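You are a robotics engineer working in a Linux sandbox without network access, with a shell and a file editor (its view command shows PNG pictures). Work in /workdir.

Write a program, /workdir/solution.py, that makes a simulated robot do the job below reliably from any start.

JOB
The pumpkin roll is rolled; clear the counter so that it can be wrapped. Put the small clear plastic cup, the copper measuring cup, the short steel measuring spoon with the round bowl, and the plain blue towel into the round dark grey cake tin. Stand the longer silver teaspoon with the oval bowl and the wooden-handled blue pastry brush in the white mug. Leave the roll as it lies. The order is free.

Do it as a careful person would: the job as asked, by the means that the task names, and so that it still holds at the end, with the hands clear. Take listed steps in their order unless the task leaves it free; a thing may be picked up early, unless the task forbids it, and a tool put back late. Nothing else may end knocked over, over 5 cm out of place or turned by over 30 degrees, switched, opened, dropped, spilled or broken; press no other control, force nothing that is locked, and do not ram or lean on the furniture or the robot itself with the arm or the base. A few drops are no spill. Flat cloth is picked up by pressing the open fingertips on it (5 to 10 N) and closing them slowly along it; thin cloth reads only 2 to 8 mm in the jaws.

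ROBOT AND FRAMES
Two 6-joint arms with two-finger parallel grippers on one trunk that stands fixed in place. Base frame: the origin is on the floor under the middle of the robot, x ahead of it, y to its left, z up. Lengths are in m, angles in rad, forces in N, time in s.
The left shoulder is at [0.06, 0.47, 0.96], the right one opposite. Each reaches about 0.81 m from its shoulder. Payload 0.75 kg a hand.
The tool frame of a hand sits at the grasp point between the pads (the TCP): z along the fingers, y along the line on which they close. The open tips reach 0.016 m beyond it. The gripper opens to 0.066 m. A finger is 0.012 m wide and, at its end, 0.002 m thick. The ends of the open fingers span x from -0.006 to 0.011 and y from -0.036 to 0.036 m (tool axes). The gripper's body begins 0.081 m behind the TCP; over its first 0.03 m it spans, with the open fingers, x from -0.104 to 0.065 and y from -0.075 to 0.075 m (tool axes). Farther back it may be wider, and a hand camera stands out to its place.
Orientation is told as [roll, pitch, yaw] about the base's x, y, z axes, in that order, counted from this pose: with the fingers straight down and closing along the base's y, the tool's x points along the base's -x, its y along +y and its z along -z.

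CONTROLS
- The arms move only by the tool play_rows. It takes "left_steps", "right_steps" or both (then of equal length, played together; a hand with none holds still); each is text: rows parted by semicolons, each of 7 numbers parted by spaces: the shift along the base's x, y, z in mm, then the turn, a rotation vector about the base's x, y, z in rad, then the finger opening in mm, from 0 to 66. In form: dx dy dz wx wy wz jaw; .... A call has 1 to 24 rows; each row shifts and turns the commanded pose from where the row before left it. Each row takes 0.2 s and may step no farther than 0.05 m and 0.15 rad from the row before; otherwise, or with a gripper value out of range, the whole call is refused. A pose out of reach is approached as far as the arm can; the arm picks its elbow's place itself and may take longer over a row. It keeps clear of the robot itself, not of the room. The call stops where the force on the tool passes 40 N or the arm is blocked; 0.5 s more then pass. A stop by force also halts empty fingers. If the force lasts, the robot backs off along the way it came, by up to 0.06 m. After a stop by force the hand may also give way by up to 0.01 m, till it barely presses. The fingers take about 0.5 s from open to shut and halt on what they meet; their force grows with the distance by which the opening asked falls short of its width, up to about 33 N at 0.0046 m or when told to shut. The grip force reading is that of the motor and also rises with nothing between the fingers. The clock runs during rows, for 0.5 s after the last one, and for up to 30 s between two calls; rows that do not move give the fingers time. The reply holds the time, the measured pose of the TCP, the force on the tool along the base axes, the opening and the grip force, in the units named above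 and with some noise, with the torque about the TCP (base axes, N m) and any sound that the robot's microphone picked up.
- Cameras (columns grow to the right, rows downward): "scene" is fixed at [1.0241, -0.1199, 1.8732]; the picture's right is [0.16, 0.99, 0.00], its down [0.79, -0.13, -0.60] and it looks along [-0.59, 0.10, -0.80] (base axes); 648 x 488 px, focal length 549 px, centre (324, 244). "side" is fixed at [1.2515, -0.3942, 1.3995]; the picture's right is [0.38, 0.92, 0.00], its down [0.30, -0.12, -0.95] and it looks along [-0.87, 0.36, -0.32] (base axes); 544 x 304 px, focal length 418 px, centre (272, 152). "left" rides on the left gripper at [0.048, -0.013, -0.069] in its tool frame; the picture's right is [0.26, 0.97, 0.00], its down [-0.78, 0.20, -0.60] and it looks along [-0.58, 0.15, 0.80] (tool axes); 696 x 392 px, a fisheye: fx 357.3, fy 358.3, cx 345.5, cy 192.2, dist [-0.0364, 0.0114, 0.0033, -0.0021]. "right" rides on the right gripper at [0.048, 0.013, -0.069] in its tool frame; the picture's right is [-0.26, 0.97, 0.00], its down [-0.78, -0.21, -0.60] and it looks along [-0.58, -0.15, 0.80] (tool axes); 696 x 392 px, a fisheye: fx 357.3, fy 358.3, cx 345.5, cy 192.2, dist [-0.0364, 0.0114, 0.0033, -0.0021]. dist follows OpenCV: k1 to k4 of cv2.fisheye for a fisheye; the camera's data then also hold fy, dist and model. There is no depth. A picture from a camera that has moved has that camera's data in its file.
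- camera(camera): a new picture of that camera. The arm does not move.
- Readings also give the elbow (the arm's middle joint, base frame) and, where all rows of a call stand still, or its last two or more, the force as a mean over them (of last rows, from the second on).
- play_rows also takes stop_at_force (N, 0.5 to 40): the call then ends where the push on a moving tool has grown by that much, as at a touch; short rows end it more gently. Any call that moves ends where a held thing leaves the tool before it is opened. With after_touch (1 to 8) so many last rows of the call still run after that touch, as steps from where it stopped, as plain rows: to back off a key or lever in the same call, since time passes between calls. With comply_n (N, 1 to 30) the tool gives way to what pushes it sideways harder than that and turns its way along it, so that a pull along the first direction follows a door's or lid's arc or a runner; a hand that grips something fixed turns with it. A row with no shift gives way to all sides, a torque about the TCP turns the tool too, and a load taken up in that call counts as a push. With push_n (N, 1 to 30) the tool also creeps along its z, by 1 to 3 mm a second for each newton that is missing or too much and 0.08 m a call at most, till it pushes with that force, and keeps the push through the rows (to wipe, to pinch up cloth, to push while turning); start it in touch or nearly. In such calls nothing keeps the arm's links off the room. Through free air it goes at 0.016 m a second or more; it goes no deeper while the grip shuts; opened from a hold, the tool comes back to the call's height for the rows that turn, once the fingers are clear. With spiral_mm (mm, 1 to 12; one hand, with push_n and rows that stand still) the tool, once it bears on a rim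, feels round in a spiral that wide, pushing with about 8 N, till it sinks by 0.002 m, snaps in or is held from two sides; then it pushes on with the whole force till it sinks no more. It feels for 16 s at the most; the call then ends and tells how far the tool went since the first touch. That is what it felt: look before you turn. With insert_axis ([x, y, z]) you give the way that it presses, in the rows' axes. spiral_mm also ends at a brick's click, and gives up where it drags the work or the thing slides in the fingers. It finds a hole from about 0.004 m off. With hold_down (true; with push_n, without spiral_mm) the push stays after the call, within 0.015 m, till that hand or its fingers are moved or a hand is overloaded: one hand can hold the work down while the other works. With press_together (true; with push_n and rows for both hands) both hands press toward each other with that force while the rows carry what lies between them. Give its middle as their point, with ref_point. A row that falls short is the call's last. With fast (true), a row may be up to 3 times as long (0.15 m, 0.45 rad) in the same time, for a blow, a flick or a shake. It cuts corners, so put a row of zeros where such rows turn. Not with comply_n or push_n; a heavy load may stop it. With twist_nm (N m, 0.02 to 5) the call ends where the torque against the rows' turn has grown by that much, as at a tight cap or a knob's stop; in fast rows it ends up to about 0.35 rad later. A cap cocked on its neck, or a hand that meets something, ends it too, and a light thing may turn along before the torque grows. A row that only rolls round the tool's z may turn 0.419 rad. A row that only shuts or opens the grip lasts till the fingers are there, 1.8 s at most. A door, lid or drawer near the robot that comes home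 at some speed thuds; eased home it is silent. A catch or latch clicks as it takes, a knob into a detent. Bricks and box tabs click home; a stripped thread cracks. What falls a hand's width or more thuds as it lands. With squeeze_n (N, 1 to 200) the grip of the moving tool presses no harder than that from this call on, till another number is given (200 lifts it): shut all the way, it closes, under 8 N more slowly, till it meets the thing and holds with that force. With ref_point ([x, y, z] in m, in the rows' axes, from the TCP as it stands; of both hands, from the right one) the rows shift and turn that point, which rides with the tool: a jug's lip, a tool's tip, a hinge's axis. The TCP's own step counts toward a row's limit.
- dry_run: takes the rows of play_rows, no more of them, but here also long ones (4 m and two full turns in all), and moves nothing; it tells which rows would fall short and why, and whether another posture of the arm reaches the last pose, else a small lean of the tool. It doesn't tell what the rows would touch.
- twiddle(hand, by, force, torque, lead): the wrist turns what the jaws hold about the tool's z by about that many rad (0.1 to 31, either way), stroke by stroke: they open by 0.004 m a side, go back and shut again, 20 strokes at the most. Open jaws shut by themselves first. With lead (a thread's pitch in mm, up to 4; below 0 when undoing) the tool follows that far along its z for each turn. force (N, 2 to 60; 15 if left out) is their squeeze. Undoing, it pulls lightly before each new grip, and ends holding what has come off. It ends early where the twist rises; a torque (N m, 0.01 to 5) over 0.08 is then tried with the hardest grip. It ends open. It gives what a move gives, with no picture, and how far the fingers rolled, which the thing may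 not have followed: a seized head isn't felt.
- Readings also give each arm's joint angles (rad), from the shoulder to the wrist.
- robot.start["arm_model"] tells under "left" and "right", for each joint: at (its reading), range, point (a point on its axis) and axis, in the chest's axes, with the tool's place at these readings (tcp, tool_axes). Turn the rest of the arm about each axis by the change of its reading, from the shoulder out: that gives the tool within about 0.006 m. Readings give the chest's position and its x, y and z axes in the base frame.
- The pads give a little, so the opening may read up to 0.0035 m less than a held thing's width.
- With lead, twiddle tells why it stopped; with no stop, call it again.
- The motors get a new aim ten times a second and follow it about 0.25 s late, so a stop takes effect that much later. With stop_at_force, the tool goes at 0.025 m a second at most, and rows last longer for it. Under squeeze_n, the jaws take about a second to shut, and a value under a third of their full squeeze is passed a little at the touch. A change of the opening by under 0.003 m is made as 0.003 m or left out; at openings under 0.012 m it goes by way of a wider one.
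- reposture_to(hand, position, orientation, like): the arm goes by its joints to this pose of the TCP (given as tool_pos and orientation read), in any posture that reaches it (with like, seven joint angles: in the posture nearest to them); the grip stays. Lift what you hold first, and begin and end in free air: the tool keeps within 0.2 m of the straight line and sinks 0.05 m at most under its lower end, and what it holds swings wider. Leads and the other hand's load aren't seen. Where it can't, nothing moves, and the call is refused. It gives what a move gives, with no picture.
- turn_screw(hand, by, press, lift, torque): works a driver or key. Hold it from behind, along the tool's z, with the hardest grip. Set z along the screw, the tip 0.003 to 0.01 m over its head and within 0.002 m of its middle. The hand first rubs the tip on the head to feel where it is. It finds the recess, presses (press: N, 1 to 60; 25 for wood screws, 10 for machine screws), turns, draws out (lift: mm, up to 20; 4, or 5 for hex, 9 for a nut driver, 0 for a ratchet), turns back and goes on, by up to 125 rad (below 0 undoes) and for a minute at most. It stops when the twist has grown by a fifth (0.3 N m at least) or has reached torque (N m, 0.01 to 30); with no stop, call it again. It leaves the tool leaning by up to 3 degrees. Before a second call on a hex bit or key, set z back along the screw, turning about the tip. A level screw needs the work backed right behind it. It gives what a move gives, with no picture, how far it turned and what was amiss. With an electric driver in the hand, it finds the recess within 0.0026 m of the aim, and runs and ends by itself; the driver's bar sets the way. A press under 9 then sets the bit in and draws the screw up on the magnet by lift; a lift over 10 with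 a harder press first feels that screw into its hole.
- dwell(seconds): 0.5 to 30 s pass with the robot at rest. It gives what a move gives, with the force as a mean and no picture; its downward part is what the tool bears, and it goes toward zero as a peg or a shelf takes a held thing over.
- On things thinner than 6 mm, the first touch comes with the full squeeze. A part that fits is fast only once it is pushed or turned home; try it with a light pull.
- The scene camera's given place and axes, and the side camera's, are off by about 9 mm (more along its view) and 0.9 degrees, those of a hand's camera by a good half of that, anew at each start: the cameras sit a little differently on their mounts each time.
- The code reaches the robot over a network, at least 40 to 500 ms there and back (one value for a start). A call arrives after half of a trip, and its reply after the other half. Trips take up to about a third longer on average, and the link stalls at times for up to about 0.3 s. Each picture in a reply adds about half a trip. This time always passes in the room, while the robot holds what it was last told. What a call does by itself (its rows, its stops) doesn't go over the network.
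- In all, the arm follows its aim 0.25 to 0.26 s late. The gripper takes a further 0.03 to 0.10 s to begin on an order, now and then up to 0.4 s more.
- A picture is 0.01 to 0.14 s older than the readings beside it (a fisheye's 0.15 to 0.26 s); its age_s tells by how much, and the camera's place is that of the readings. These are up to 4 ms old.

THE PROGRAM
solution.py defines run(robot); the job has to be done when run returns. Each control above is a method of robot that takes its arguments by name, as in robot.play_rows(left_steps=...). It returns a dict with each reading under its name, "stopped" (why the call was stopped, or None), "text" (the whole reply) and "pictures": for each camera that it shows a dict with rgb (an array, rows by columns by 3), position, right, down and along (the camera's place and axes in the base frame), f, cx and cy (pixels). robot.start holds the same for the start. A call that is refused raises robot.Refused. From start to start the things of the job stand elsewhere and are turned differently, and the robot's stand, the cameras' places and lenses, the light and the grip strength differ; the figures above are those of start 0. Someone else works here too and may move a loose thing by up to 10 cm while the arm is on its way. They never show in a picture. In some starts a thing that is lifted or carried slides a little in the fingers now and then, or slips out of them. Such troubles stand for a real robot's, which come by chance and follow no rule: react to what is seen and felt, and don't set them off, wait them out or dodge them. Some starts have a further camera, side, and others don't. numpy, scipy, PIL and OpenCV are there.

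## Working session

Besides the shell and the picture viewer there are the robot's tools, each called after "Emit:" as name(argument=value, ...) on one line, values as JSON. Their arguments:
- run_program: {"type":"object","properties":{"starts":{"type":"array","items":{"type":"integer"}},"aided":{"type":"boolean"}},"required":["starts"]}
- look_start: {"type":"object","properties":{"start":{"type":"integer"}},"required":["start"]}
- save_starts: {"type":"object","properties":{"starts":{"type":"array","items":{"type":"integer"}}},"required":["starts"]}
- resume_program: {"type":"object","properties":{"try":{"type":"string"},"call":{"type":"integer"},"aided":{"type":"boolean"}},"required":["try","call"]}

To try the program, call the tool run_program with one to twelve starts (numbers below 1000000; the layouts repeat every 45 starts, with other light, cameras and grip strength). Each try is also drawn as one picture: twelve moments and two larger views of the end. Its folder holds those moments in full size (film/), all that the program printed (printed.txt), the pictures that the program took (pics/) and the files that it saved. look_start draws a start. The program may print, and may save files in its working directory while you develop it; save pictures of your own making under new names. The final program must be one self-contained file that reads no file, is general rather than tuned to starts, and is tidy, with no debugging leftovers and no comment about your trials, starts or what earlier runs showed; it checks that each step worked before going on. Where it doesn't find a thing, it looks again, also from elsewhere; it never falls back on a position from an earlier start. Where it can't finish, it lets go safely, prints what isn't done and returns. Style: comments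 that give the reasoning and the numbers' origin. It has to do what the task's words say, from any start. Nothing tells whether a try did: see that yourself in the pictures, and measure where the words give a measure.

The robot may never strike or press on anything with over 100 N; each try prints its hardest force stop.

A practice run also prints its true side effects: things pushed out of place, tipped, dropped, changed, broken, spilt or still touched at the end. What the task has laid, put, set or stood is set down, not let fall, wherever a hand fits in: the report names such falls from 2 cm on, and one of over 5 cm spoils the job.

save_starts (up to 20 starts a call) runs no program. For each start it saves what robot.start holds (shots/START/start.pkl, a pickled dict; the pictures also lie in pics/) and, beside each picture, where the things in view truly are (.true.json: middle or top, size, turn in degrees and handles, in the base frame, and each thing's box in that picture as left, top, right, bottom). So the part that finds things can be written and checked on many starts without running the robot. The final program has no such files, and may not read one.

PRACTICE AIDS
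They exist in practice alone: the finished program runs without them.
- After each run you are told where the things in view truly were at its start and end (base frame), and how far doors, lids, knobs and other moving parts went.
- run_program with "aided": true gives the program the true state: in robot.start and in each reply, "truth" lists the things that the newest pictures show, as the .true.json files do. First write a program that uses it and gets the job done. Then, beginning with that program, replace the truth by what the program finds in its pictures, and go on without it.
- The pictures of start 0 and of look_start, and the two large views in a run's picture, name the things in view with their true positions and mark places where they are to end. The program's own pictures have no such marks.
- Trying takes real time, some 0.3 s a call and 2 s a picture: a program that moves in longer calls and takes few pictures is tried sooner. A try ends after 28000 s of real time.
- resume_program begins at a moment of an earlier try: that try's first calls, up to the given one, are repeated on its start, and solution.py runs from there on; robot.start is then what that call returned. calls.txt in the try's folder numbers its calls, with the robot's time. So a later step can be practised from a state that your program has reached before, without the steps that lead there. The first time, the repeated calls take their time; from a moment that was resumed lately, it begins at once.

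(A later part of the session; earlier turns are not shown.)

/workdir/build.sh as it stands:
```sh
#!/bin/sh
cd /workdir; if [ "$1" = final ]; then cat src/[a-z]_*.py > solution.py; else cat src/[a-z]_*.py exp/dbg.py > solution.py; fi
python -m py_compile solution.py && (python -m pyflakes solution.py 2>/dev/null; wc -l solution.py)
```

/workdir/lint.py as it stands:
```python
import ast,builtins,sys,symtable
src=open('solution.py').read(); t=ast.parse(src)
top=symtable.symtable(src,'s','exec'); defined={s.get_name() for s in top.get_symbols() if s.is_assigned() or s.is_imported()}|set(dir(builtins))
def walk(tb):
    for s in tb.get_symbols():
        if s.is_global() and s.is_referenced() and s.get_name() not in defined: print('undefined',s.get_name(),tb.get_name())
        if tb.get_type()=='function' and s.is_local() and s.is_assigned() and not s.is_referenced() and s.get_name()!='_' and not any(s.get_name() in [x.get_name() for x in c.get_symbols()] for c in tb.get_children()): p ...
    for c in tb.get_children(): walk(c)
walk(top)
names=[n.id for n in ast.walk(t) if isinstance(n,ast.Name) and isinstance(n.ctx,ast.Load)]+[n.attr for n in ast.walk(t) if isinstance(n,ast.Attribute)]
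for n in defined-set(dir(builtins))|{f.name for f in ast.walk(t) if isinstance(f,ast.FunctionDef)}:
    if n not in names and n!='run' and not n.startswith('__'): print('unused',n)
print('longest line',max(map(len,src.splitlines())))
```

Emit:
run_program(starts=[22,6,13,14,16,17], aided=true)

```text
start 22: the program ran to its end; ended at 520 s after 254 calls; force stops 0; side effects: none; picture: runs/020_start22/film.png
truly, at the start (base frame, m): small clear cup middle [0.645, 0.067, 0.936], turned 132.0 degrees; cake tin middle [0.555, 0.25, 0.947], turned 90.0 degrees; copper measuring cup middle [0.668, 0.029, 0.925], turned 78.0 degrees; steel measuring spoon middle [0.55, 0.084, 0.917], turned 90.0 degrees; plain tea towel middle [0.569, 0.46, 0.912], its own corners [[0.671, 0.379, 0.91], [0.672, 0.385, 0.912], [0.664, 0.383, 0.914], [0.662, 0.381, 0.916]], 26% lying open; teaspoon middle [0.447, 0.079, 0.917], turned 177.0 degrees; mug middle [0.662, -0.199, 0.957], turned 7.0 degrees; pastry brush middle [0.48, -0.04, 0.916], turned 180.0 degrees; dial middle [0.61, -0.36, 0.958], turned to 0.0 degrees (shut 0.0, open 355.0); kitchen timer middle [0.61, -0.36, 0.927], turned 100.0 degrees; stand mixer speed dial middle [0.675, -0.717, 1.198], turned to 0.0 degrees (shut 0.0, open 120.0)
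truly, at the end (base frame, m): small clear cup middle [0.611, 0.208, 0.936], turned 169.0 degrees; cake tin middle [0.555, 0.251, 0.947], turned 90.0 degrees; copper measuring cup middle [0.567, 0.295, 0.929], turned 168.0 degrees; steel measuring spoon middle [0.533, 0.244, 0.917], turned 103.0 degrees; plain tea towel middle [0.567, 0.252, 0.941], its own corners [[0.504, 0.189, 0.915], [0.509, 0.183, 0.919], [0.506, 0.182, 0.919], [0.499, 0.19, 0.919]], 13% lying open; teaspoon middle [0.644, -0.19, 0.975], turned -55.0 degrees; mug middle [0.662, -0.199, 0.957], turned 7.0 degrees; pastry brush middle [0.66, -0.225, 1.005], turned -46.0 degrees; dial middle [0.61, -0.36, 0.958], turned to 0.0 degrees (shut 0.0, open 355.0); kitchen timer middle [0.61, -0.36, 0.927], turned 100.0 degrees; pumpkin roll middle [0.58, 0.631, 0.945]
truly, parts that move: dial turns from 0 (shut) to 355 (open) degrees: 0 at the start, 0 to 0 on the way, 0 at the end; stand mixer speed dial turns from 0 (shut) to 120 (open) degrees: 0 at the start, 0 to 0 on the way, 0 at the end; kitchen scale tare button slides from 0 (shut) to 2 (open) mm: -0 at the start, -0 to -0 on the way, -0 at the end; tap lever turns from 0 (shut) to 55 (open) degrees: 0 at the start, 0 to 0 on the way, 0 at the end
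The counter is cleared.

start 6: the program ran to its end; ended at 630 s after 322 calls; force stops 0; side effects: none; picture: runs/020_start6/film.png
truly, at the start (base frame, m): small clear cup middle [0.595, 0.018, 0.936], turned 132.0 degrees; cake tin middle [0.505, 0.2, 0.947], turned 90.0 degrees; copper measuring cup middle [0.618, -0.021, 0.925], turned 78.0 degrees; steel measuring spoon middle [0.5, 0.034, 0.917], turned 90.0 degrees; plain tea towel middle [0.519, 0.41, 0.912], its own corners [[0.621, 0.329, 0.91], [0.622, 0.335, 0.912], [0.614, 0.334, 0.914], [0.612, 0.331, 0.916]], 26% lying open; teaspoon middle [0.44, -0.041, 0.917], turned -177.0 degrees; mug middle [0.654, -0.218, 0.957], turned -66.0 degrees; pastry brush middle [0.43, -0.09, 0.916], turned -180.0 degrees; pumpkin roll middle [0.53, 0.582, 0.945]; steel handled bowl middle [0.478, 0.751, 0.984], turned -110.0 degrees; right sink cover middle [0.619, 0.503, 0.903], turned 90.0 degrees
truly, at the end (base frame, m): small clear cup middle [0.538, 0.15, 0.94], turned 69.0 degrees; cake tin middle [0.505, 0.2, 0.947], turned 90.0 degrees; copper measuring cup middle [0.468, 0.159, 0.929], turned -31.0 degrees; steel measuring spoon middle [0.521, 0.233, 0.92], turned -160.0 degrees; plain tea towel middle [0.515, 0.211, 0.931], its own corners [[0.597, 0.21, 0.914], [0.592, 0.209, 0.916], [0.588, 0.207, 0.918], [0.589, 0.209, 0.92]], 12% lying open; teaspoon middle [0.647, -0.186, 0.978], turned -85.0 degrees; mug middle [0.654, -0.218, 0.957], turned -66.0 degrees; pastry brush middle [0.629, -0.183, 1.006], turned 121.0 degrees; dial middle [0.56, -0.41, 0.958], turned to 0.0 degrees (shut 0.0, open 355.0); kitchen timer middle [0.56, -0.41, 0.927], turned 100.0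 degrees; pumpkin roll middle [0.53, 0.582, 0.945]; right sink cover middle [0.619, 0.503, 0.903], turned 90.0 degrees; steel handled bowl middle [0.478, 0.751, 0.984], turned -110.0 degrees; kitchen scale middle [0.64, -0.56, 0.919], turned 90.0 degrees
truly, parts that move: dial turns from 0 (shut) to 355 (open) degrees: 0 at the start, 0 to 0 on the way, 0 at the end; kitchen scale tare button slides from 0 (shut) to 2 (open) mm: -0 at the start, -0 to -0 on the way, -0 at the end; tap lever turns from 0 (shut) to 55 (open) degrees: 0 at the start, 0 to 0 on the way, 0 at the end
the left arm stopped: stopped in row 5 (left hand): the held thing left the tool; the commanded pose is now the measured one
the left arm stopped: stopped in row 7 (left hand): the held thing left the tool; the commanded pose is now the measured one
the left arm stopped: stopped in row 5 (left hand): the held thing left the tool; the commanded pose is now the measured one
The counter is cleared.

start 13: the program ran to its end; ended at 508 s after 259 calls; force stops 0; side effects: none; picture: runs/020_start13/film.png
truly, at the start (base frame, m): small clear cup middle [0.595, 0.068, 0.936], turned 132.0 degrees; cake tin middle [0.505, 0.25, 0.947], turned 90.0 degrees; copper measuring cup middle [0.618, 0.029, 0.925], turned 78.0 degrees; steel measuring spoon middle [0.5, 0.084, 0.917], turned 90.0 degrees; plain tea towel middle [0.519, 0.46, 0.912], its own corners [[0.621, 0.379, 0.91], [0.622, 0.385, 0.912], [0.614, 0.384, 0.914], [0.612, 0.381, 0.916]], 26% lying open; teaspoon middle [0.4, 0.03, 0.917], turned -180.0 degrees; mug middle [0.665, -0.164, 0.957], turned -17.0 degrees; pastry brush middle [0.43, -0.04, 0.916], turned -180.0 degrees
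truly, at the end (base frame, m): small clear cup middle [0.57, 0.216, 0.939], turned 169.0 degrees; cake tin middle [0.505, 0.25, 0.947], turned 90.0 degrees; copper measuring cup middle [0.479, 0.207, 0.929], turned -2.0 degrees; steel measuring spoon middle [0.508, 0.286, 0.92], turned -135.0 degrees; plain tea towel middle [0.517, 0.243, 0.936], its own corners [[0.452, 0.258, 0.915], [0.457, 0.255, 0.915], [0.453, 0.245, 0.915], [0.447, 0.234, 0.915]], 10% lying open; teaspoon middle [0.633, -0.172, 0.978], turned 19.0 degrees; mug middle [0.665, -0.164, 0.957], turned -17.0 degrees; pastry brush middle [0.653, -0.188, 1.006], turned -98.0 degrees; dial middle [0.56, -0.36, 0.958], turned to 0.0 degrees (shut 0.0, open 355.0); kitchen timer middle [0.56, -0.36, 0.927], turned 100.0 degrees; pumpkin roll middle [0.53, 0.632, 0.945]; right sink cover middle [0.619, 0.553, 0.903], turned 90.0 degrees; kitchen scale middle [0.64, -0.51, 0.919], turned 90.0 degrees; left sink cover middle [0.619, 0.257, 0.903], turned 90.0 degrees
truly, parts that move: dial turns from 0 (shut) to 355 (open) degrees: 0 at the start, 0 to 0 on the way, 0 at the end; kitchen scale tare button slides from 0 (shut) to 2 (open) mm: -0 at the start, -0 to -0 on the way, -0 at the end; wrap drawer slides from 0 (shut) to 400 (open) mm: 0 at the start, 0 to 0 on the way, 0 at the end; tap lever turns from 0 (shut) to 55 (open) degrees: 0 at the start, 0 to 0 on the way, 0 at the end
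The counter is cleared.

start 14: the program ran to its end; ended at 521 s after 253 calls; force stops 0; side effects: none; picture: runs/020_start14/film.png
truly, at the start (base frame, m): small clear cup middle [0.595, 0.167, 0.936], turned 132.0 degrees; cake tin middle [0.505, 0.35, 0.947], turned 90.0 degrees; copper measuring cup middle [0.618, 0.129, 0.925], turned 78.0 degrees; steel measuring spoon middle [0.5, 0.184, 0.917], turned 90.0 degrees; plain tea towel middle [0.519, 0.56, 0.912], its own corners [[0.621, 0.479, 0.91], [0.622, 0.485, 0.912], [0.614, 0.483, 0.914], [0.612, 0.481, 0.916]], 26% lying open; teaspoon middle [0.408, 0.161, 0.917], turned -111.0 degrees; mug middle [0.536, -0.038, 0.957], turned 164.0 degrees; pastry brush middle [0.43, 0.06, 0.916], turned 180.0 degrees; stand mixer speed dial middle [0.625, -0.617, 1.198], turned to 0.0 degrees (shut 0.0, open 120.0); dial middle [0.56, -0.26, 0.958], turned to 0.0 degrees (shut 0.0, open 355.0); kitchen timer middle [0.56, -0.26, 0.927], turned 100.0 degrees; kitchen scale middle [0.64, -0.41, 0.919], turned 90.0 degrees
truly, at the end (base frame, m): small clear cup middle [0.579, 0.347, 0.932], turned -134.0 degrees; cake tin middle [0.505, 0.35, 0.947], turned 90.0 degrees; copper measuring cup middle [0.49, 0.306, 0.929], turned 21.0 degrees; steel measuring spoon middle [0.508, 0.385, 0.917], turned 71.0 degrees; plain tea towel middle [0.508, 0.351, 0.94], its own corners [[0.581, 0.392, 0.914], [0.554, 0.404, 0.914], [0.53, 0.408, 0.916], [0.517, 0.418, 0.915]], 13% lying open; teaspoon middle [0.542, -0.053, 0.977], turned 35.0 degrees; mug middle [0.536, -0.038, 0.957], turned 164.0 degrees; pastry brush middle [0.525, -0.054, 1.008], turned -131.0 degrees; dial middle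 [0.56, -0.26, 0.958], turned to 0.0 degrees (shut 0.0, open 355.0); kitchen timer middle [0.56, -0.26, 0.927], turned 100.0 degrees; stand mixer speed dial middle [0.625, -0.617, 1.198], turned to 0.0 degrees (shut 0.0, open 120.0); kitchen scale middle [0.64, -0.41, 0.919], turned 90.0 degrees; left sink cover middle [0.62, 0.357, 0.903], turned 90.0 degrees; pumpkin roll middle [0.53, 0.731, 0.945]
truly, parts that move: stand mixer speed dial turns from 0 (shut) to 120 (open) degrees: 0 at the start, 0 to 0 on the way, 0 at the end; dial turns from 0 (shut) to 355 (open) degrees: 0 at the start, 0 to 0 on the way, 0 at the end; kitchen scale tare button slides from 0 (shut) to 2 (open) mm: -0 at the start, -0 to -0 on the way, -0 at the end; tap lever turns from 0 (shut) to 55 (open) degrees: 0 at the start, 0 to 0 on the way, 0 at the end
the left arm stopped: stopped in row 15 (left hand): the held thing left the tool; the commanded pose is now the measured one
The counter is cleared.

start 16: the program ran to its end; ended at 528 s after 288 calls; force stops 0; side effects: none; picture: runs/020_start16/film.png
truly, at the start (base frame, m): small clear cup middle [0.595, 0.067, 0.936], turned 132.0 degrees; cake tin middle [0.505, 0.25, 0.947], turned 90.0 degrees; copper measuring cup middle [0.618, 0.029, 0.925], turned 78.0 degrees; steel measuring spoon middle [0.5, 0.084, 0.917], turned 90.0 degrees; plain tea towel middle [0.519, 0.46, 0.912], its own corners [[0.621, 0.379, 0.91], [0.622, 0.385, 0.912], [0.614, 0.383, 0.914], [0.612, 0.381, 0.916]], 26% lying open; teaspoon middle [0.4, 0.03, 0.917], turned -180.0 degrees; mug middle [0.548, -0.151, 0.957], turned -94.0 degrees; pastry brush middle [0.43, -0.04, 0.916], turned 180.0 degrees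; dial middle [0.56, -0.36, 0.958], turned to 0.0 degrees (shut 0.0, open 355.0); pumpkin roll middle [0.53, 0.631, 0.945]; kitchen timer middle [0.56, -0.36, 0.927], turned 100.0 degrees; stand mixer speed dial middle [0.625, -0.717, 1.198], turned to 0.0 degrees (shut 0.0, open 120.0); right sink cover middle [0.62, 0.553, 0.903], turned 90.0 degrees; kitchen scale middle [0.64, -0.51, 0.919], turned 90.0 degrees; steel handled bowl middle [0.478, 0.8, 0.984], turned -110.0 degrees
truly, at the end (base frame, m): small clear cup middle [0.573, 0.228, 0.938], turned 175.0 degrees; cake tin middle [0.505, 0.25, 0.947], turned 90.0 degrees; copper measuring cup middle [0.52, 0.298, 0.929], turned -162.0 degrees; steel measuring spoon middle [0.486, 0.215, 0.92], turned 51.0 degrees; plain tea towel middle [0.502, 0.237, 0.938], its own corners [[0.494, 0.29, 0.917], [0.478, 0.275, 0.915], [0.469, 0.261, 0.915], [0.459, 0.234, 0.925]], 10% lying open; teaspoon middle [0.548, -0.116, 0.978], turned -93.0 degrees; mug middle [0.548, -0.151, 0.957], turned -94.0 degrees; pastry brush middle [0.525, -0.121, 1.006], turned 145.0 degrees; dial middle [0.56, -0.36, 0.958], turned to 0.0 degrees (shut 0.0, open 355.0); kitchen timer middle [0.56, -0.36, 0.927], turned 100.0 degrees; pumpkin roll middle [0.53, 0.631, 0.945]; right sink cover middle [0.62, 0.553, 0.903], turned 90.0 degrees; kitchen scale middle [0.64, -0.51, 0.919], turned 90.0 degrees; left sink cover middle [0.62, 0.257, 0.903], turned 90.0 degrees
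truly, parts that move: dial turns from 0 (shut) to 355 (open) degrees: 0 at the start, 0 to 0 on the way, 0 at the end; stand mixer speed dial turns from 0 (shut) to 120 (open) degrees: 0 at the start, 0 to 0 on the way, 0 at the end; kitchen scale tare button slides from 0 (shut) to 2 (open) mm: -0 at the start, -0 to -0 on the way, -0 at the end
the fingers missed the measuring spoon
The counter is cleared.

start 17: the program ran to its end; ended at 566 s after 284 calls; force stops 0; side effects: none; picture: runs/020_start17/film.png
truly, at the start (base frame, m): small clear cup middle [0.545, 0.067, 0.936], turned 132.0 degrees; cake tin middle [0.455, 0.25, 0.947], turned 90.0 degrees; copper measuring cup middle [0.568, 0.029, 0.925], turned 78.0 degrees; steel measuring spoon middle [0.45, 0.084, 0.917], turned 90.0 degrees; plain tea towel middle [0.469, 0.46, 0.912], its own corners [[0.571, 0.379, 0.91], [0.572, 0.385, 0.912], [0.564, 0.383, 0.914], [0.562, 0.381, 0.916]], 26% lying open; teaspoon middle [0.352, 0.056, 0.917], turned -54.0 degrees; mug middle [0.567, -0.179, 0.957], turned -141.0 degrees; pastry brush middle [0.397, -0.053, 0.916], turned 175.0 degrees; dial middle [0.51, -0.36, 0.958], turned to 0.0 degrees (shut 0.0, open 355.0); kitchen timer middle [0.51, -0.36, 0.927], turned 100.0 degrees; kitchen scale middle [0.59, -0.51, 0.919], turned 90.0 degrees; kitchen scale tare button middle [0.676, -0.455, 0.929], slid to -0.0 (shut 0.0, open 0.002); left sink cover middle [0.57, 0.257, 0.903], turned 90.0 degrees
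truly, at the end (base frame, m): small clear cup middle [0.518, 0.211, 0.934], turned -180.0 degrees; cake tin middle [0.455, 0.25, 0.947], turned 90.0 degrees; copper measuring cup middle [0.461, 0.291, 0.929], turned -145.0 degrees; steel measuring spoon middle [0.43, 0.239, 0.917], turned -23.0 degrees; plain tea towel middle [0.455, 0.251, 0.942], its own corners [[0.434, 0.311, 0.919], [0.393, 0.27, 0.915], [0.397, 0.272, 0.917], [0.392, 0.28, 0.919]], 11% lying open; teaspoon middle [0.614, -0.117, 0.98], turned -12.0 degrees; mug middle [0.618, -0.129, 0.957], turned -143.0 degrees; pastry brush middle [0.651, -0.137, 1.007], turned -56.0 degrees; dial middle [0.51, -0.36, 0.958], turned to 0.0 degrees (shut 0.0, open 355.0); kitchen timer middle [0.51, -0.36, 0.927], turned 100.0 degrees; pumpkin roll middle [0.48, 0.631, 0.945]; right sink cover middle [0.57, 0.553, 0.903], turned 90.0 degrees; kitchen scale middle [0.59, -0.51, 0.919], turned 90.0 degrees; left sink cover middle [0.57, 0.257, 0.903], turned 90.0 degrees
truly, parts that move: dial turns from 0 (shut) to 355 (open) degrees: 0 at the start, 0 to 0 on the way, 0 at the end; kitchen scale tare button slides from 0 (shut) to 2 (open) mm: -0 at the start, -0 to -0 on the way, -0 at the end; stand mixer speed dial turns from 0 (shut) to 120 (open) degrees: 0 at the start, 0 to 0 on the way, 0 at the end; tap lever turns from 0 (shut) to 55 (open) degrees: 0 at the start, 0 to 0 on the way, 0 at the end
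The counter is cleared.
```

```bash
cd /workdir && ls && wc -l src/* && ./build.sh final && python lint.py | grep -v "unused local"
```

```text
__pycache__
build.sh
common.py
dev.py
doreg.py
ed.py
exp
fitk.py
geo.py
lg.sh
lint.py
mont.py
pics
reg.py
rp.py
runs
shots
solution.py
src
src_v1
src_v2
start0
t_bench.py
t_bl.py
t_c2.py
t_c3.py
t_c4.py
t_cal.py
t_close.py
t_clut.py
t_col.py
t_dbg.py
t_drag.py
t_find.py
t_hand.py
t_hand2.py
t_hand3.py
t_hd.py
t_map.py
t_plan.py
t_ref.py
t_ref2.py
t_ref3.py
t_rel.py
t_route.py
t_rp1.py
t_shape.py
t_slab.py
t_st.py
t_stat.py
t_surv.py
t_tea.py
t_tin.py
t_tin2.py
t_tin3.py
t_tin4.py
t_tw.py
t_v.py
tab.py
vw.py
    84 src/a_head.py
    80 src/b_kin.py
   267 src/c_cam.py
    38 src/d_hand.py
   139 src/e_arm.py
   176 src/f_things.py
   303 src/g_see.py
   129 src/h_route.py
   307 src/i_plan.py
   248 src/j_watch.py
   301 src/k_job.py
  2072 total
2072 solution.py
longest line 121
```

```bash
cd /workdir && cat src/a_head* src/b_kin* src/c_cam* src/d_hand*
```

```text
"""Clear the counter: two cups, the measuring spoon and the towel go into the cake tin,
the teaspoon and the pastry brush are stood in the mug.

Lengths are in m, angles in rad; a pose is a pair (position, rotation matrix).
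"""
import copy
from contextlib import suppress
from functools import cached_property, partial

import cv2
import numpy as np
from scipy.ndimage import distance_transform_edt, map_coordinates
from scipy.spatial.transform import Rotation

TOP = 0.91                      # height of a standard counter; the calibration takes up the rest
UP = np.array([0.0, 0.0, 1.0])
DOWN = np.diag([-1.0, 1.0, -1.0])   # tool axes at roll = pitch = yaw = 0
RANDOM = np.random.default_rng(0)


class Trouble(Exception):
    """A step did not work; the caller looks again and retries."""


class NoWay(Trouble):
    """Nothing has moved, for no fitting move was found."""


# ---------------------------------------------------------------- geometry

def rot(vector):
    return Rotation.from_rotvec(vector).as_matrix()


def rotvec(matrix):
    return Rotation.from_matrix(matrix).as_rotvec()


def about(axis, angle):
    """Rotations about x, y or z (axis 0, 1, 2) for an array of angles."""
    angle = np.asarray(angle, float)
    i, j = (axis + 1) % 3, (axis + 2) % 3
    m = np.zeros(angle.shape + (3, 3))
    m[..., axis, axis] = 1
    m[..., i, i] = m[..., j, j] = np.cos(angle)
    m[..., j, i] = np.sin(angle)
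    m[..., i, j] = -m[..., j, i]
    return m


def apply(matrix, vector):
    return np.einsum('...ij,...j->...i', matrix, vector)


def inverse(matrix):
    return np.swapaxes(matrix, -1, -2)


def unit(vector):
    return vector / np.linalg.norm(vector, axis=-1, keepdims=True)


def apart(a, b):
    """Seen from above."""
    return np.linalg.norm((a - b)[..., :2], axis=-1)


def heading(angle):
    angle = np.asarray(angle, float)
    return np.stack([np.cos(angle), np.sin(angle), np.zeros(angle.shape)], -1)


def wrap(angle):
    return (angle + np.pi) % (2 * np.pi) - np.pi


def tool_axes(azimuth, tilt, roll=0.0):
    """Fingers leaning from straight down by `tilt` toward `azimuth`, rolled about themselves."""
    return about(2, azimuth) @ about(1, -np.asarray(tilt)) @ about(2, roll) @ DOWN


def combinations(*lists):
    return [a.ravel() for a in np.meshgrid(*lists, indexing='ij')]


# ---------------------------------------------------------------- kinematics

# Links and joint ranges, as robot.start["arm_model"] tells them.
UPPER_ARM, FOREARM, HAND = 0.3059, 0.300, 0.1997
CRANK = 0.1963                  # the elbow lies this far off the upper arm's zero direction
SHOULDER = {'left': np.array([0.06, 0.47, 0.96]), 'right': np.array([0.06, -0.47, 0.96])}
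MIRROR = {'left': np.array([-1.0, 1, 1, -1, 1, -1]), 'right': np.ones(6)}
# Inside the true ranges by 0.1 rad; the elbow and the wrist also stay 0.3 rad from straight,
# where the arm's own solver could switch to another posture.
LOW = np.array([-2.0, -1.7, CRANK + 0.3, -2.2, 0.3, -2.95])
HIGH = np.array([2.0, 1.12, 3.0, 2.2, 2.1, 2.95])


def forward(q):
    """Elbow, wrist and TCP from the shoulder, and the tool's axes, for arrays of joint angles."""
    waist = about(2, q[..., 0])
    forearm = waist @ about(1, q[..., 1] + q[..., 2])
    axes = forearm @ about(2, q[..., 3]) @ about(1, q[..., 4]) @ about(2, q[..., 5])
    elbow = UPPER_ARM * (waist @ about(1, q[..., 1] + CRANK))[..., 2]
    wrist = elbow + FOREARM * forearm[..., 2]
    return elbow, wrist, wrist + HAND * axes[..., 2], axes


def backward(tcp, axes):
    """Elbow-up joint angles for TCPs given from the shoulder; out of reach the elbow is straight."""
    x, y, z = np.moveaxis(tcp - HAND * axes[..., 2], -1, 0)
    cosine = (x * x + y * y + z * z - UPPER_ARM ** 2 - FOREARM ** 2) / (2 * UPPER_ARM * FOREARM)
    bend = np.arccos(np.clip(cosine, -1, 1))
    waist = np.arctan2(y, x)
    lean = (np.arctan2(np.hypot(x, y), z)
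            - np.arctan2(FOREARM * np.sin(bend), UPPER_ARM + FOREARM * np.cos(bend)))
    m = inverse(about(2, waist) @ about(1, lean + bend)) @ axes
    return np.stack([waist, lean - CRANK, bend + CRANK, np.arctan2(m[..., 1, 2], m[..., 0, 2]),
                     np.arccos(np.clip(m[..., 2, 2], -1, 1)),
                     np.arctan2(m[..., 2, 1], -m[..., 2, 0])], -1)


def slack(q):
    """How far the tightest joint is from its limit; negative where the pose is out of reach."""
    return np.minimum(q - LOW, HIGH - q).min(-1)


class Kinematics:
    """Where an arm truly is. `errors` holds what the calibration finds: six joint offsets,
    shift and turn of the arm's base, shift and turn of the camera on the hand."""

    # Expected sizes: the task names 2 to 6 degrees at the hand (mostly the light wrist joints)
    # and about 5 mm and half a degree for the camera's mount.
    SPREAD = np.array([.012, .008, .008, .035, .035, .035] + [.002] * 3 + [.007] * 3
                      + [.004] * 3 + [.006] * 3)

    def __init__(self, side):
        self.side = side
        self.errors = np.zeros(18)

    def joints(self, reply):
        return np.array(reply[self.side + '_joint angles'])[[0, 1, 3, 4, 5, 6]] * MIRROR[self.side]

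    def nominal(self, q):
        """The tool's pose as the robot itself reckons it."""
        _, _, tcp, axes = forward(q)
        return SHOULDER[self.side] + tcp, axes

    def chain(self, q, errors=None):
        """True elbow, wrist, TCP and tool axes at these joint readings."""
        e = self.errors if errors is None else errors
        base, turn = SHOULDER[self.side] + e[6:9], rot(e[9:12])
        *points, axes = forward(q + e[:6])
        return *(base + point @ turn.T for point in points), turn @ axes

    def pose(self, q):
        return self.chain(q)[2:]

    def solve(self, tcp, axes):
        """Joint readings at which the tool truly has this pose."""
        e = self.errors
        turn = rot(e[9:12])
        return backward((tcp - SHOULDER[self.side] - e[6:9]) @ turn, turn.T @ axes) - e[:6]


# ---------------------------------------------------------------- pictures

class View:
    """One picture with its lens and, after calibration, its true pose. `arm` carries the camera;
    `screens` are hulls of what stood in its way."""

    def __init__(self, picture, arm=None, screens=()):
        self.rgb, self.screens = picture['rgb'], screens
        self.focal = np.array([picture['f'], picture.get('fy', picture['f'])])
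        self.centre = np.array([picture['cx'], picture['cy']])
        self.dist = np.array(picture['dist']) if picture.get('model') == 'fisheye' else None
        u, _, vt = np.linalg.svd(np.array([picture['right'], picture['down'], picture['along']]).T)
        self.mount = np.array(picture['position'], float), u @ vt
        self.arm = arm
        if arm:
            self.q, self.opening = arm.q.copy(), arm.opening
            tcp, axes = arm.nominal(self.q)
            self.mount = (self.mount[0] - tcp) @ axes, axes.T @ self.mount[1]
        self.nudge = np.zeros(6)        # shift and turn of this one picture
        self.place()

    def pose_with(self, errors):
        position, axes = self.mount
        if self.arm:
            _, _, tcp, tool = self.arm.chain(self.q, errors)
            position, axes = tcp + tool @ (position + errors[12:15]), tool @ rot(errors[15:]) @ axes
        return position + self.nudge[:3], rot(self.nudge[3:]) @ axes

    def place(self):
        self.position, self.axes = self.pose_with(self.arm.errors if self.arm else None)

    def stretch(self, angle):
        """The fisheye's radius in the picture over the angle off its axis."""
        a, k = np.minimum(angle, 1.4) ** 2, self.dist
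        return 1 + a * (k[0] + a * (k[1] + a * (k[2] + a * k[3])))

    def project(self, points):
        p = (points - self.position) @ self.axes
        if self.dist is None:
            return p[..., :2] / np.maximum(p[..., 2:], 1e-3) * self.focal + self.centre
        radius = np.hypot(p[..., :1], p[..., 1:2]) + 1e-12
        angle = np.arctan2(radius, p[..., 2:])
        return p[..., :2] * (angle * self.stretch(angle) / radius) * self.focal + self.centre

    def rays(self, pixels):
        """Unit directions in the camera's own axes."""
        p = (pixels - self.centre) / self.focal
        if self.dist is None:
            return unit(np.concatenate([p, np.ones_like(p[..., :1])], -1))
        radius = np.linalg.norm(p, axis=-1, keepdims=True) + 1e-12
        angle = radius
        for _ in range(6):
            angle = radius / self.stretch(angle)
        return np.concatenate([p * np.sin(angle) / radius, np.cos(angle)], -1)

    def cover(self, parts):
        """The mask of the pixels that these convex clusters of points cover."""
        mask = np.zeros(self.rgb.shape[:2], np.uint8)
        for part in parts:
            if ((part - self.position) @ self.axes[:, 2]).min() > 0:
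                fill_hull(mask, self.project(part))
        return mask

    @cached_property
    def colours(self):
        return colours(self)

    @cached_property
    def clear(self):
        return self.unblocked() & (1 - self.cover(self.screens))

    def unblocked(self):
        """The mask of the pixels that show the room, not the hand's own fingers."""
        mask = np.zeros(self.rgb.shape[:2], np.uint8)
        if self.arm:
            tcp, axes = self.arm.pose(self.q)
            fingers = tcp + finger_points(self.opening, np.linspace(.016, -.072, 23)) @ axes.T
            mask = self.cover(finger[i:i + 2].reshape(-1, 3) for i in range(22)
                              for finger in fingers.reshape(2, 23, 6, 3))
            # The lens leaves the corners black.
            mask |= cv2.circle(np.ones_like(mask), tuple(self.centre.astype(int)), 365, 0, -1)
        return cv2.erode(1 - mask, np.ones((11, 11)), borderValue=0)


def fill_hull(image, pixels, value=1):
    corners = np.round(np.clip(pixels, -4000, 4000) * 16).astype(np.int32)
    cv2.fillConvexPoly(image, cv2.convexHull(corners), value, cv2.LINE_8, 4)


class Grid:
    """A map of part of the counter from above: rows run along x, columns along y."""

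    COARSE = 8      # pixel places are smooth, so they are worked out for every eighth cell only

    def __init__(self, low, high, cell=0.001):
        self.low, self.cell = np.array(low[:2], float), cell
        size = (np.array(high[:2]) - self.low) / cell / self.COARSE
        self.shape = tuple(int(n) * self.COARSE for n in np.ceil(size))

    def points(self, z=TOP, every=1):
        x, y = (self.low[i] + (np.arange(0, self.shape[i], every) + (every - 1) / 2) * self.cell
                for i in (0, 1))
        return np.stack(np.broadcast_arrays(x[:, None], y[None], z), -1)

    def at(self, index, z=TOP):
        xy = self.low + np.asarray(index) * self.cell
        return np.concatenate([xy, np.full(xy.shape[:-1] + (1,), z)], -1)

    def index(self, points):
        return (points[..., :2] - self.low) / self.cell

    def enlarge(self, coarse):
        return cv2.resize(coarse.astype(np.float32), self.shape[::-1])

    def pixels(self, view, z=TOP):
        return self.enlarge(view.project(self.points(z, self.COARSE)))

    def footprint(self, view, z=TOP):
        """The length on the counter that one pixel of the view covers."""
        square = ((self.points(z, self.COARSE) - view.position) ** 2).sum(-1)
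        return self.enlarge(square / max(view.position[2] - z, 0.01) / view.focal[0])


def blur(image, sigma):
    return cv2.GaussianBlur(image, (0, 0), sigma)


def masked_blur(image, mask, sigma):
    return blur(image * mask, sigma) / (blur(mask, sigma) + 1e-4)


def sample(image, pixels):
    return cv2.remap(image, pixels, None, cv2.INTER_LINEAR)


# ---------------------------------------------------------------- calibration

# The counter is speckled and flat. Matching its speckles between pictures ties all cameras
# together, and the hands' pictures then tell the errors of the arms to within a millimetre.

WORK_AREA = (0.2, -0.48), (0.9, 0.8)      # what the two arms reach of the counter, with a margin


def speckles(view, grid):
    """The counter's speckles as this view shows them from above, and where it shows them."""
    rgb = view.rgb.astype(np.float32)
    red, green, blue = cv2.split(blur(rgb, 2))
    light = (red + green + blue) / 3
    beige = (light > 0.5 * np.percentile(light, 90)) & (red >= 0.99 * blue) & (blue > 0.45 * red)
    beige = cv2.erode(beige.astype(np.float32), np.ones((5, 5)), borderValue=0)
    pixels = grid.pixels(view)
    mask = ((sample(beige, pixels) > 0.5) & (grid.footprint(view) < 0.0045)).astype(np.float32)
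    per_cell = grid.cell * view.focal[0] / (view.position[2] - TOP)
    grey = sample(blur(np.log(rgb.mean(-1) + 10), max(0.3, 0.3 * per_cell)), pixels)
    # Speckles are 2 to 6 mm across; clipping keeps the edges of things from outweighing them.
    band = (masked_blur(grey, mask, 1.1) - masked_blur(grey, mask, 3)) * mask
    return np.clip(band / (masked_blur(np.abs(band), mask, 6) + 1e-3), -2.5, 2.5), mask


def match_speckles(first, second, reach, half=16, spacing=20, most=40):
    """Pairs of map cells that show the same patch of counter and agree with one another."""
    (a, mask_a), (b, mask_b) = first, second
    size, rim = (2 * half + 1,) * 2, half + reach + 1
    shared = cv2.blur(mask_a, size) * cv2.blur(mask_b, size)
    spots = np.argwhere(shared[rim:-rim:spacing, rim:-rim:spacing] > 0.7) * spacing + rim
    pairs = []
    for i, j in np.random.default_rng(0).permutation(spots)[:most]:
        score = cv2.matchTemplate(b[i - rim + 1:i + rim, j - rim + 1:j + rim],
                                  a[i - half:i + half + 1, j - half:j + half + 1],
                                  cv2.TM_CCORR_NORMED)
        _, best, _, (v, u) = cv2.minMaxLoc(score)
        if best < 0.4 or min(u, v) == 0 or max(u, v) == 2 * reach:
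            continue
        # A parabola through the peak's neighbours gives the fraction of a cell.
        before, after = score[[u - 1, u], [v, v - 1]], score[[u + 1, u], [v, v + 1]]
        peak = (u, v) + (before - after) / (2 * (before + after - 2 * best) - 1e-9)
        score[max(u - 3, 0):u + 4, max(v - 3, 0):v + 4] = 0
        if score.max() < 0.85 * best:
            pairs.append([(i, j), peak + (i - reach, j - reach)])
    if len(pairs) < 8:
        return None
    here, there = np.array(pairs, np.float32).transpose(1, 0, 2).copy()
    model, agree = cv2.estimateAffine2D(here, there, ransacReprojThreshold=2.5 + reach / 20)
    if model is None or agree.sum() < 8:
        return None
    return here[agree.ravel() > 0], there[agree.ravel() > 0]


def link_terms(a, b, rays_a, rays_b):
    """By what angles b misses the counter points that a sees, the derivative of that by the
    shifts and turns of a and of b, and the points' distances from b."""
    def crossed(v):
        return inverse(np.cross(np.eye(3), v[:, None]))
    slope = rays_a @ a.axes.T
    slope = slope / slope[:, 2:]
    reach = slope * (TOP - a.position[2])
    onto_counter = np.eye(3) - slope[:, :, None] * UP
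    offset = a.position + reach - b.position
    distance, toward = np.linalg.norm(offset, axis=1), unit(offset)
    across = (np.eye(3) - toward[:, :, None] * toward[:, None]) / distance[:, None, None]
    seen = rays_b @ b.axes.T
    moved = across @ onto_counter
    derivative = np.concatenate([moved, moved @ crossed(reach), -across, -crossed(seen)], -1)
    return toward - seen, derivative, distance


def adjust(arms, views, links):
    """Gauss-Newton fit of the arms' errors and the pictures' nudges; gives the median miss."""
    # The scene camera is off by about 9 mm and 0.9 degrees; a hand's picture only by rounding.
    spread = np.concatenate([Kinematics.SPREAD] * len(arms) + [
        np.repeat((.0004, .001) if view.arm else (.008, .012), 3) for view in views])
    ends = np.cumsum([18] * len(arms) + [6] * len(views))
    for step in range(8):
        state = np.concatenate([arm.errors for arm in arms] + [view.nudge for view in views])
        effect = {}
        for view, end in zip(views, ends[len(arms):]):
            effect[view] = np.zeros((6, len(state)))
            effect[view][:, end - 6:end] = np.eye(6)
            for k in range(18 if view.arm else 0):
                position, axes = view.pose_with(view.arm.errors + 1e-6 * np.eye(18)[k])
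                effect[view][:, 18 * arms.index(view.arm) + k] = 1e6 * np.r_[
                    position - view.position, rotvec(axes @ view.axes.T)]
        normal, gradient, misses = np.diag(spread ** -2.0), state / spread ** 2, []
        for a, b, rays_a, rays_b in links:
            residual, derivative, distance = link_terms(a, b, rays_a, rays_b)
            miss = np.linalg.norm(residual, axis=1) * distance
            misses.append(miss)
            # A match is good to 0.5 mm; once the fit is near, wrong ones lose their weight.
            weight = (distance / 0.0005) ** 2 / (1 + (miss / (0.02 if step < 3 else 0.0007)) ** 2)
            weighted = (derivative * weight[:, None, None]).reshape(-1, 12).T
            both = np.vstack([effect[a], effect[b]])
            normal += both.T @ (weighted @ derivative.reshape(-1, 12)) @ both
            gradient += both.T @ (weighted @ residual.ravel())
        parts = np.split(state - np.linalg.solve(normal, gradient), ends[:-1])
        for arm, part in zip(arms, parts):
            arm.errors = part
        for view, part in zip(views, parts[len(arms):]):
            view.nudge = part
            view.place()
    return np.median(np.concatenate(misses))


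def calibrate(arms, views):
    """Fit the arms and the scene camera (the first view); tells whether the fit can be trusted."""
    grid = Grid(*WORK_AREA)
    # Uncalibrated pictures are up to 40 mm apart on the counter, fitted ones under 5 mm.
    for reach, partners in (40, 3), (40, 3), (5, 5):
        maps = [speckles(view, grid) for view in views]
        links, count = [], dict.fromkeys(views, 0)
        for i, a in enumerate(views[1:], 1):
            overlap = [(maps[i][1][::8, ::8] * mask[::8, ::8]).sum() * (j != i)
                       for j, (_, mask) in enumerate(maps)]
            for j in {0, *np.argsort(overlap)[-partners:]} - {i}:
                cells = match_speckles(maps[i], maps[j], reach)
                if cells:
                    b = views[j]
                    links.append((a, b, *(unit(grid.at(c) - v.position) @ v.axes
                                          for v, c in zip((a, b), cells))))
                    count[a] += len(cells[0])
                    count[b] += len(cells[0])
        if not links:
            return False
        miss = adjust(arms, views, links)
    tied = [view.arm for view in views if count[view] >= 30]
    return miss < 0.001 and None in tied and all(tied.count(arm) >= 4 for arm in arms)


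# ---------------------------------------------------------------- the hand's shape

OPEN = 0.066


def box(x, y, z, spacing):
    """Points on the faces of a box."""
    axes = [np.linspace(a, b, int(np.ceil((b - a) / spacing)) + 1) for a, b in (x, y, z)]
    points = np.stack(combinations(*axes), -1)
    return points[((points == points.min(0)) | (points == points.max(0))).any(1)]


# Sections through a finger, measured in pictures of the hand: z, the two edges in x, and the
# inner and outer face in y from the pad.
FINGER = np.array([[.016, -.003, .008, 0, .002], [-.02, -.018, .018, .002, .017],
                   [-.043, -.027, .027, .004, .025], [-.072, -.021, .021, .007, .029]])


def finger_points(opening, heights=(.016, .01, .003, -.005, -.013, -.022, -.032, -.043, -.057)):
    """Points along the edges of both fingers, in tool axes, for one opening or an array of them."""
    z = np.array(heights)
    x0, x1, y0, y1 = (np.interp(-z, -FINGER[:, 0], column) for column in FINGER.T[1:])
    one = np.array([(x, y, z) for x in (x0, (x0 + x1) / 2, x1) for y in (y0, y1)])
    one = one.transpose(2, 0, 1).reshape(-1, 3) + np.multiply.outer(opening, [(0, 0.5, 0)])
    return np.concatenate([one, one * (1, -1, 1)], -2)


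def palm_parts(side):
    """The finger rail, the camera, the housing opposite it, its bracket and the motor, in tool
    axes. The points lie close enough that a thin rim cannot slip in between them."""
    y = -.014 if side == 'left' else .014
    camera = [(x, y + dy, z) for x, z in ((.04, -.08), (.055, -.072), (.063, -.081), (.052, -.092), (.03, -.095))
              for dy in (-.008, .008)]
    return [box((-.022, .022), (-.076, .076), (-.107, -.072), .015), np.array(camera),
            box((-.107, -.055), (-.024, .024), (-.14, -.1), .014),
            box((-.045, .024), (-.02, .02), (-.134, -.112), .014),
            box((-.03, .03), (-.03, .03), (-.2, -.14), .02)]
```

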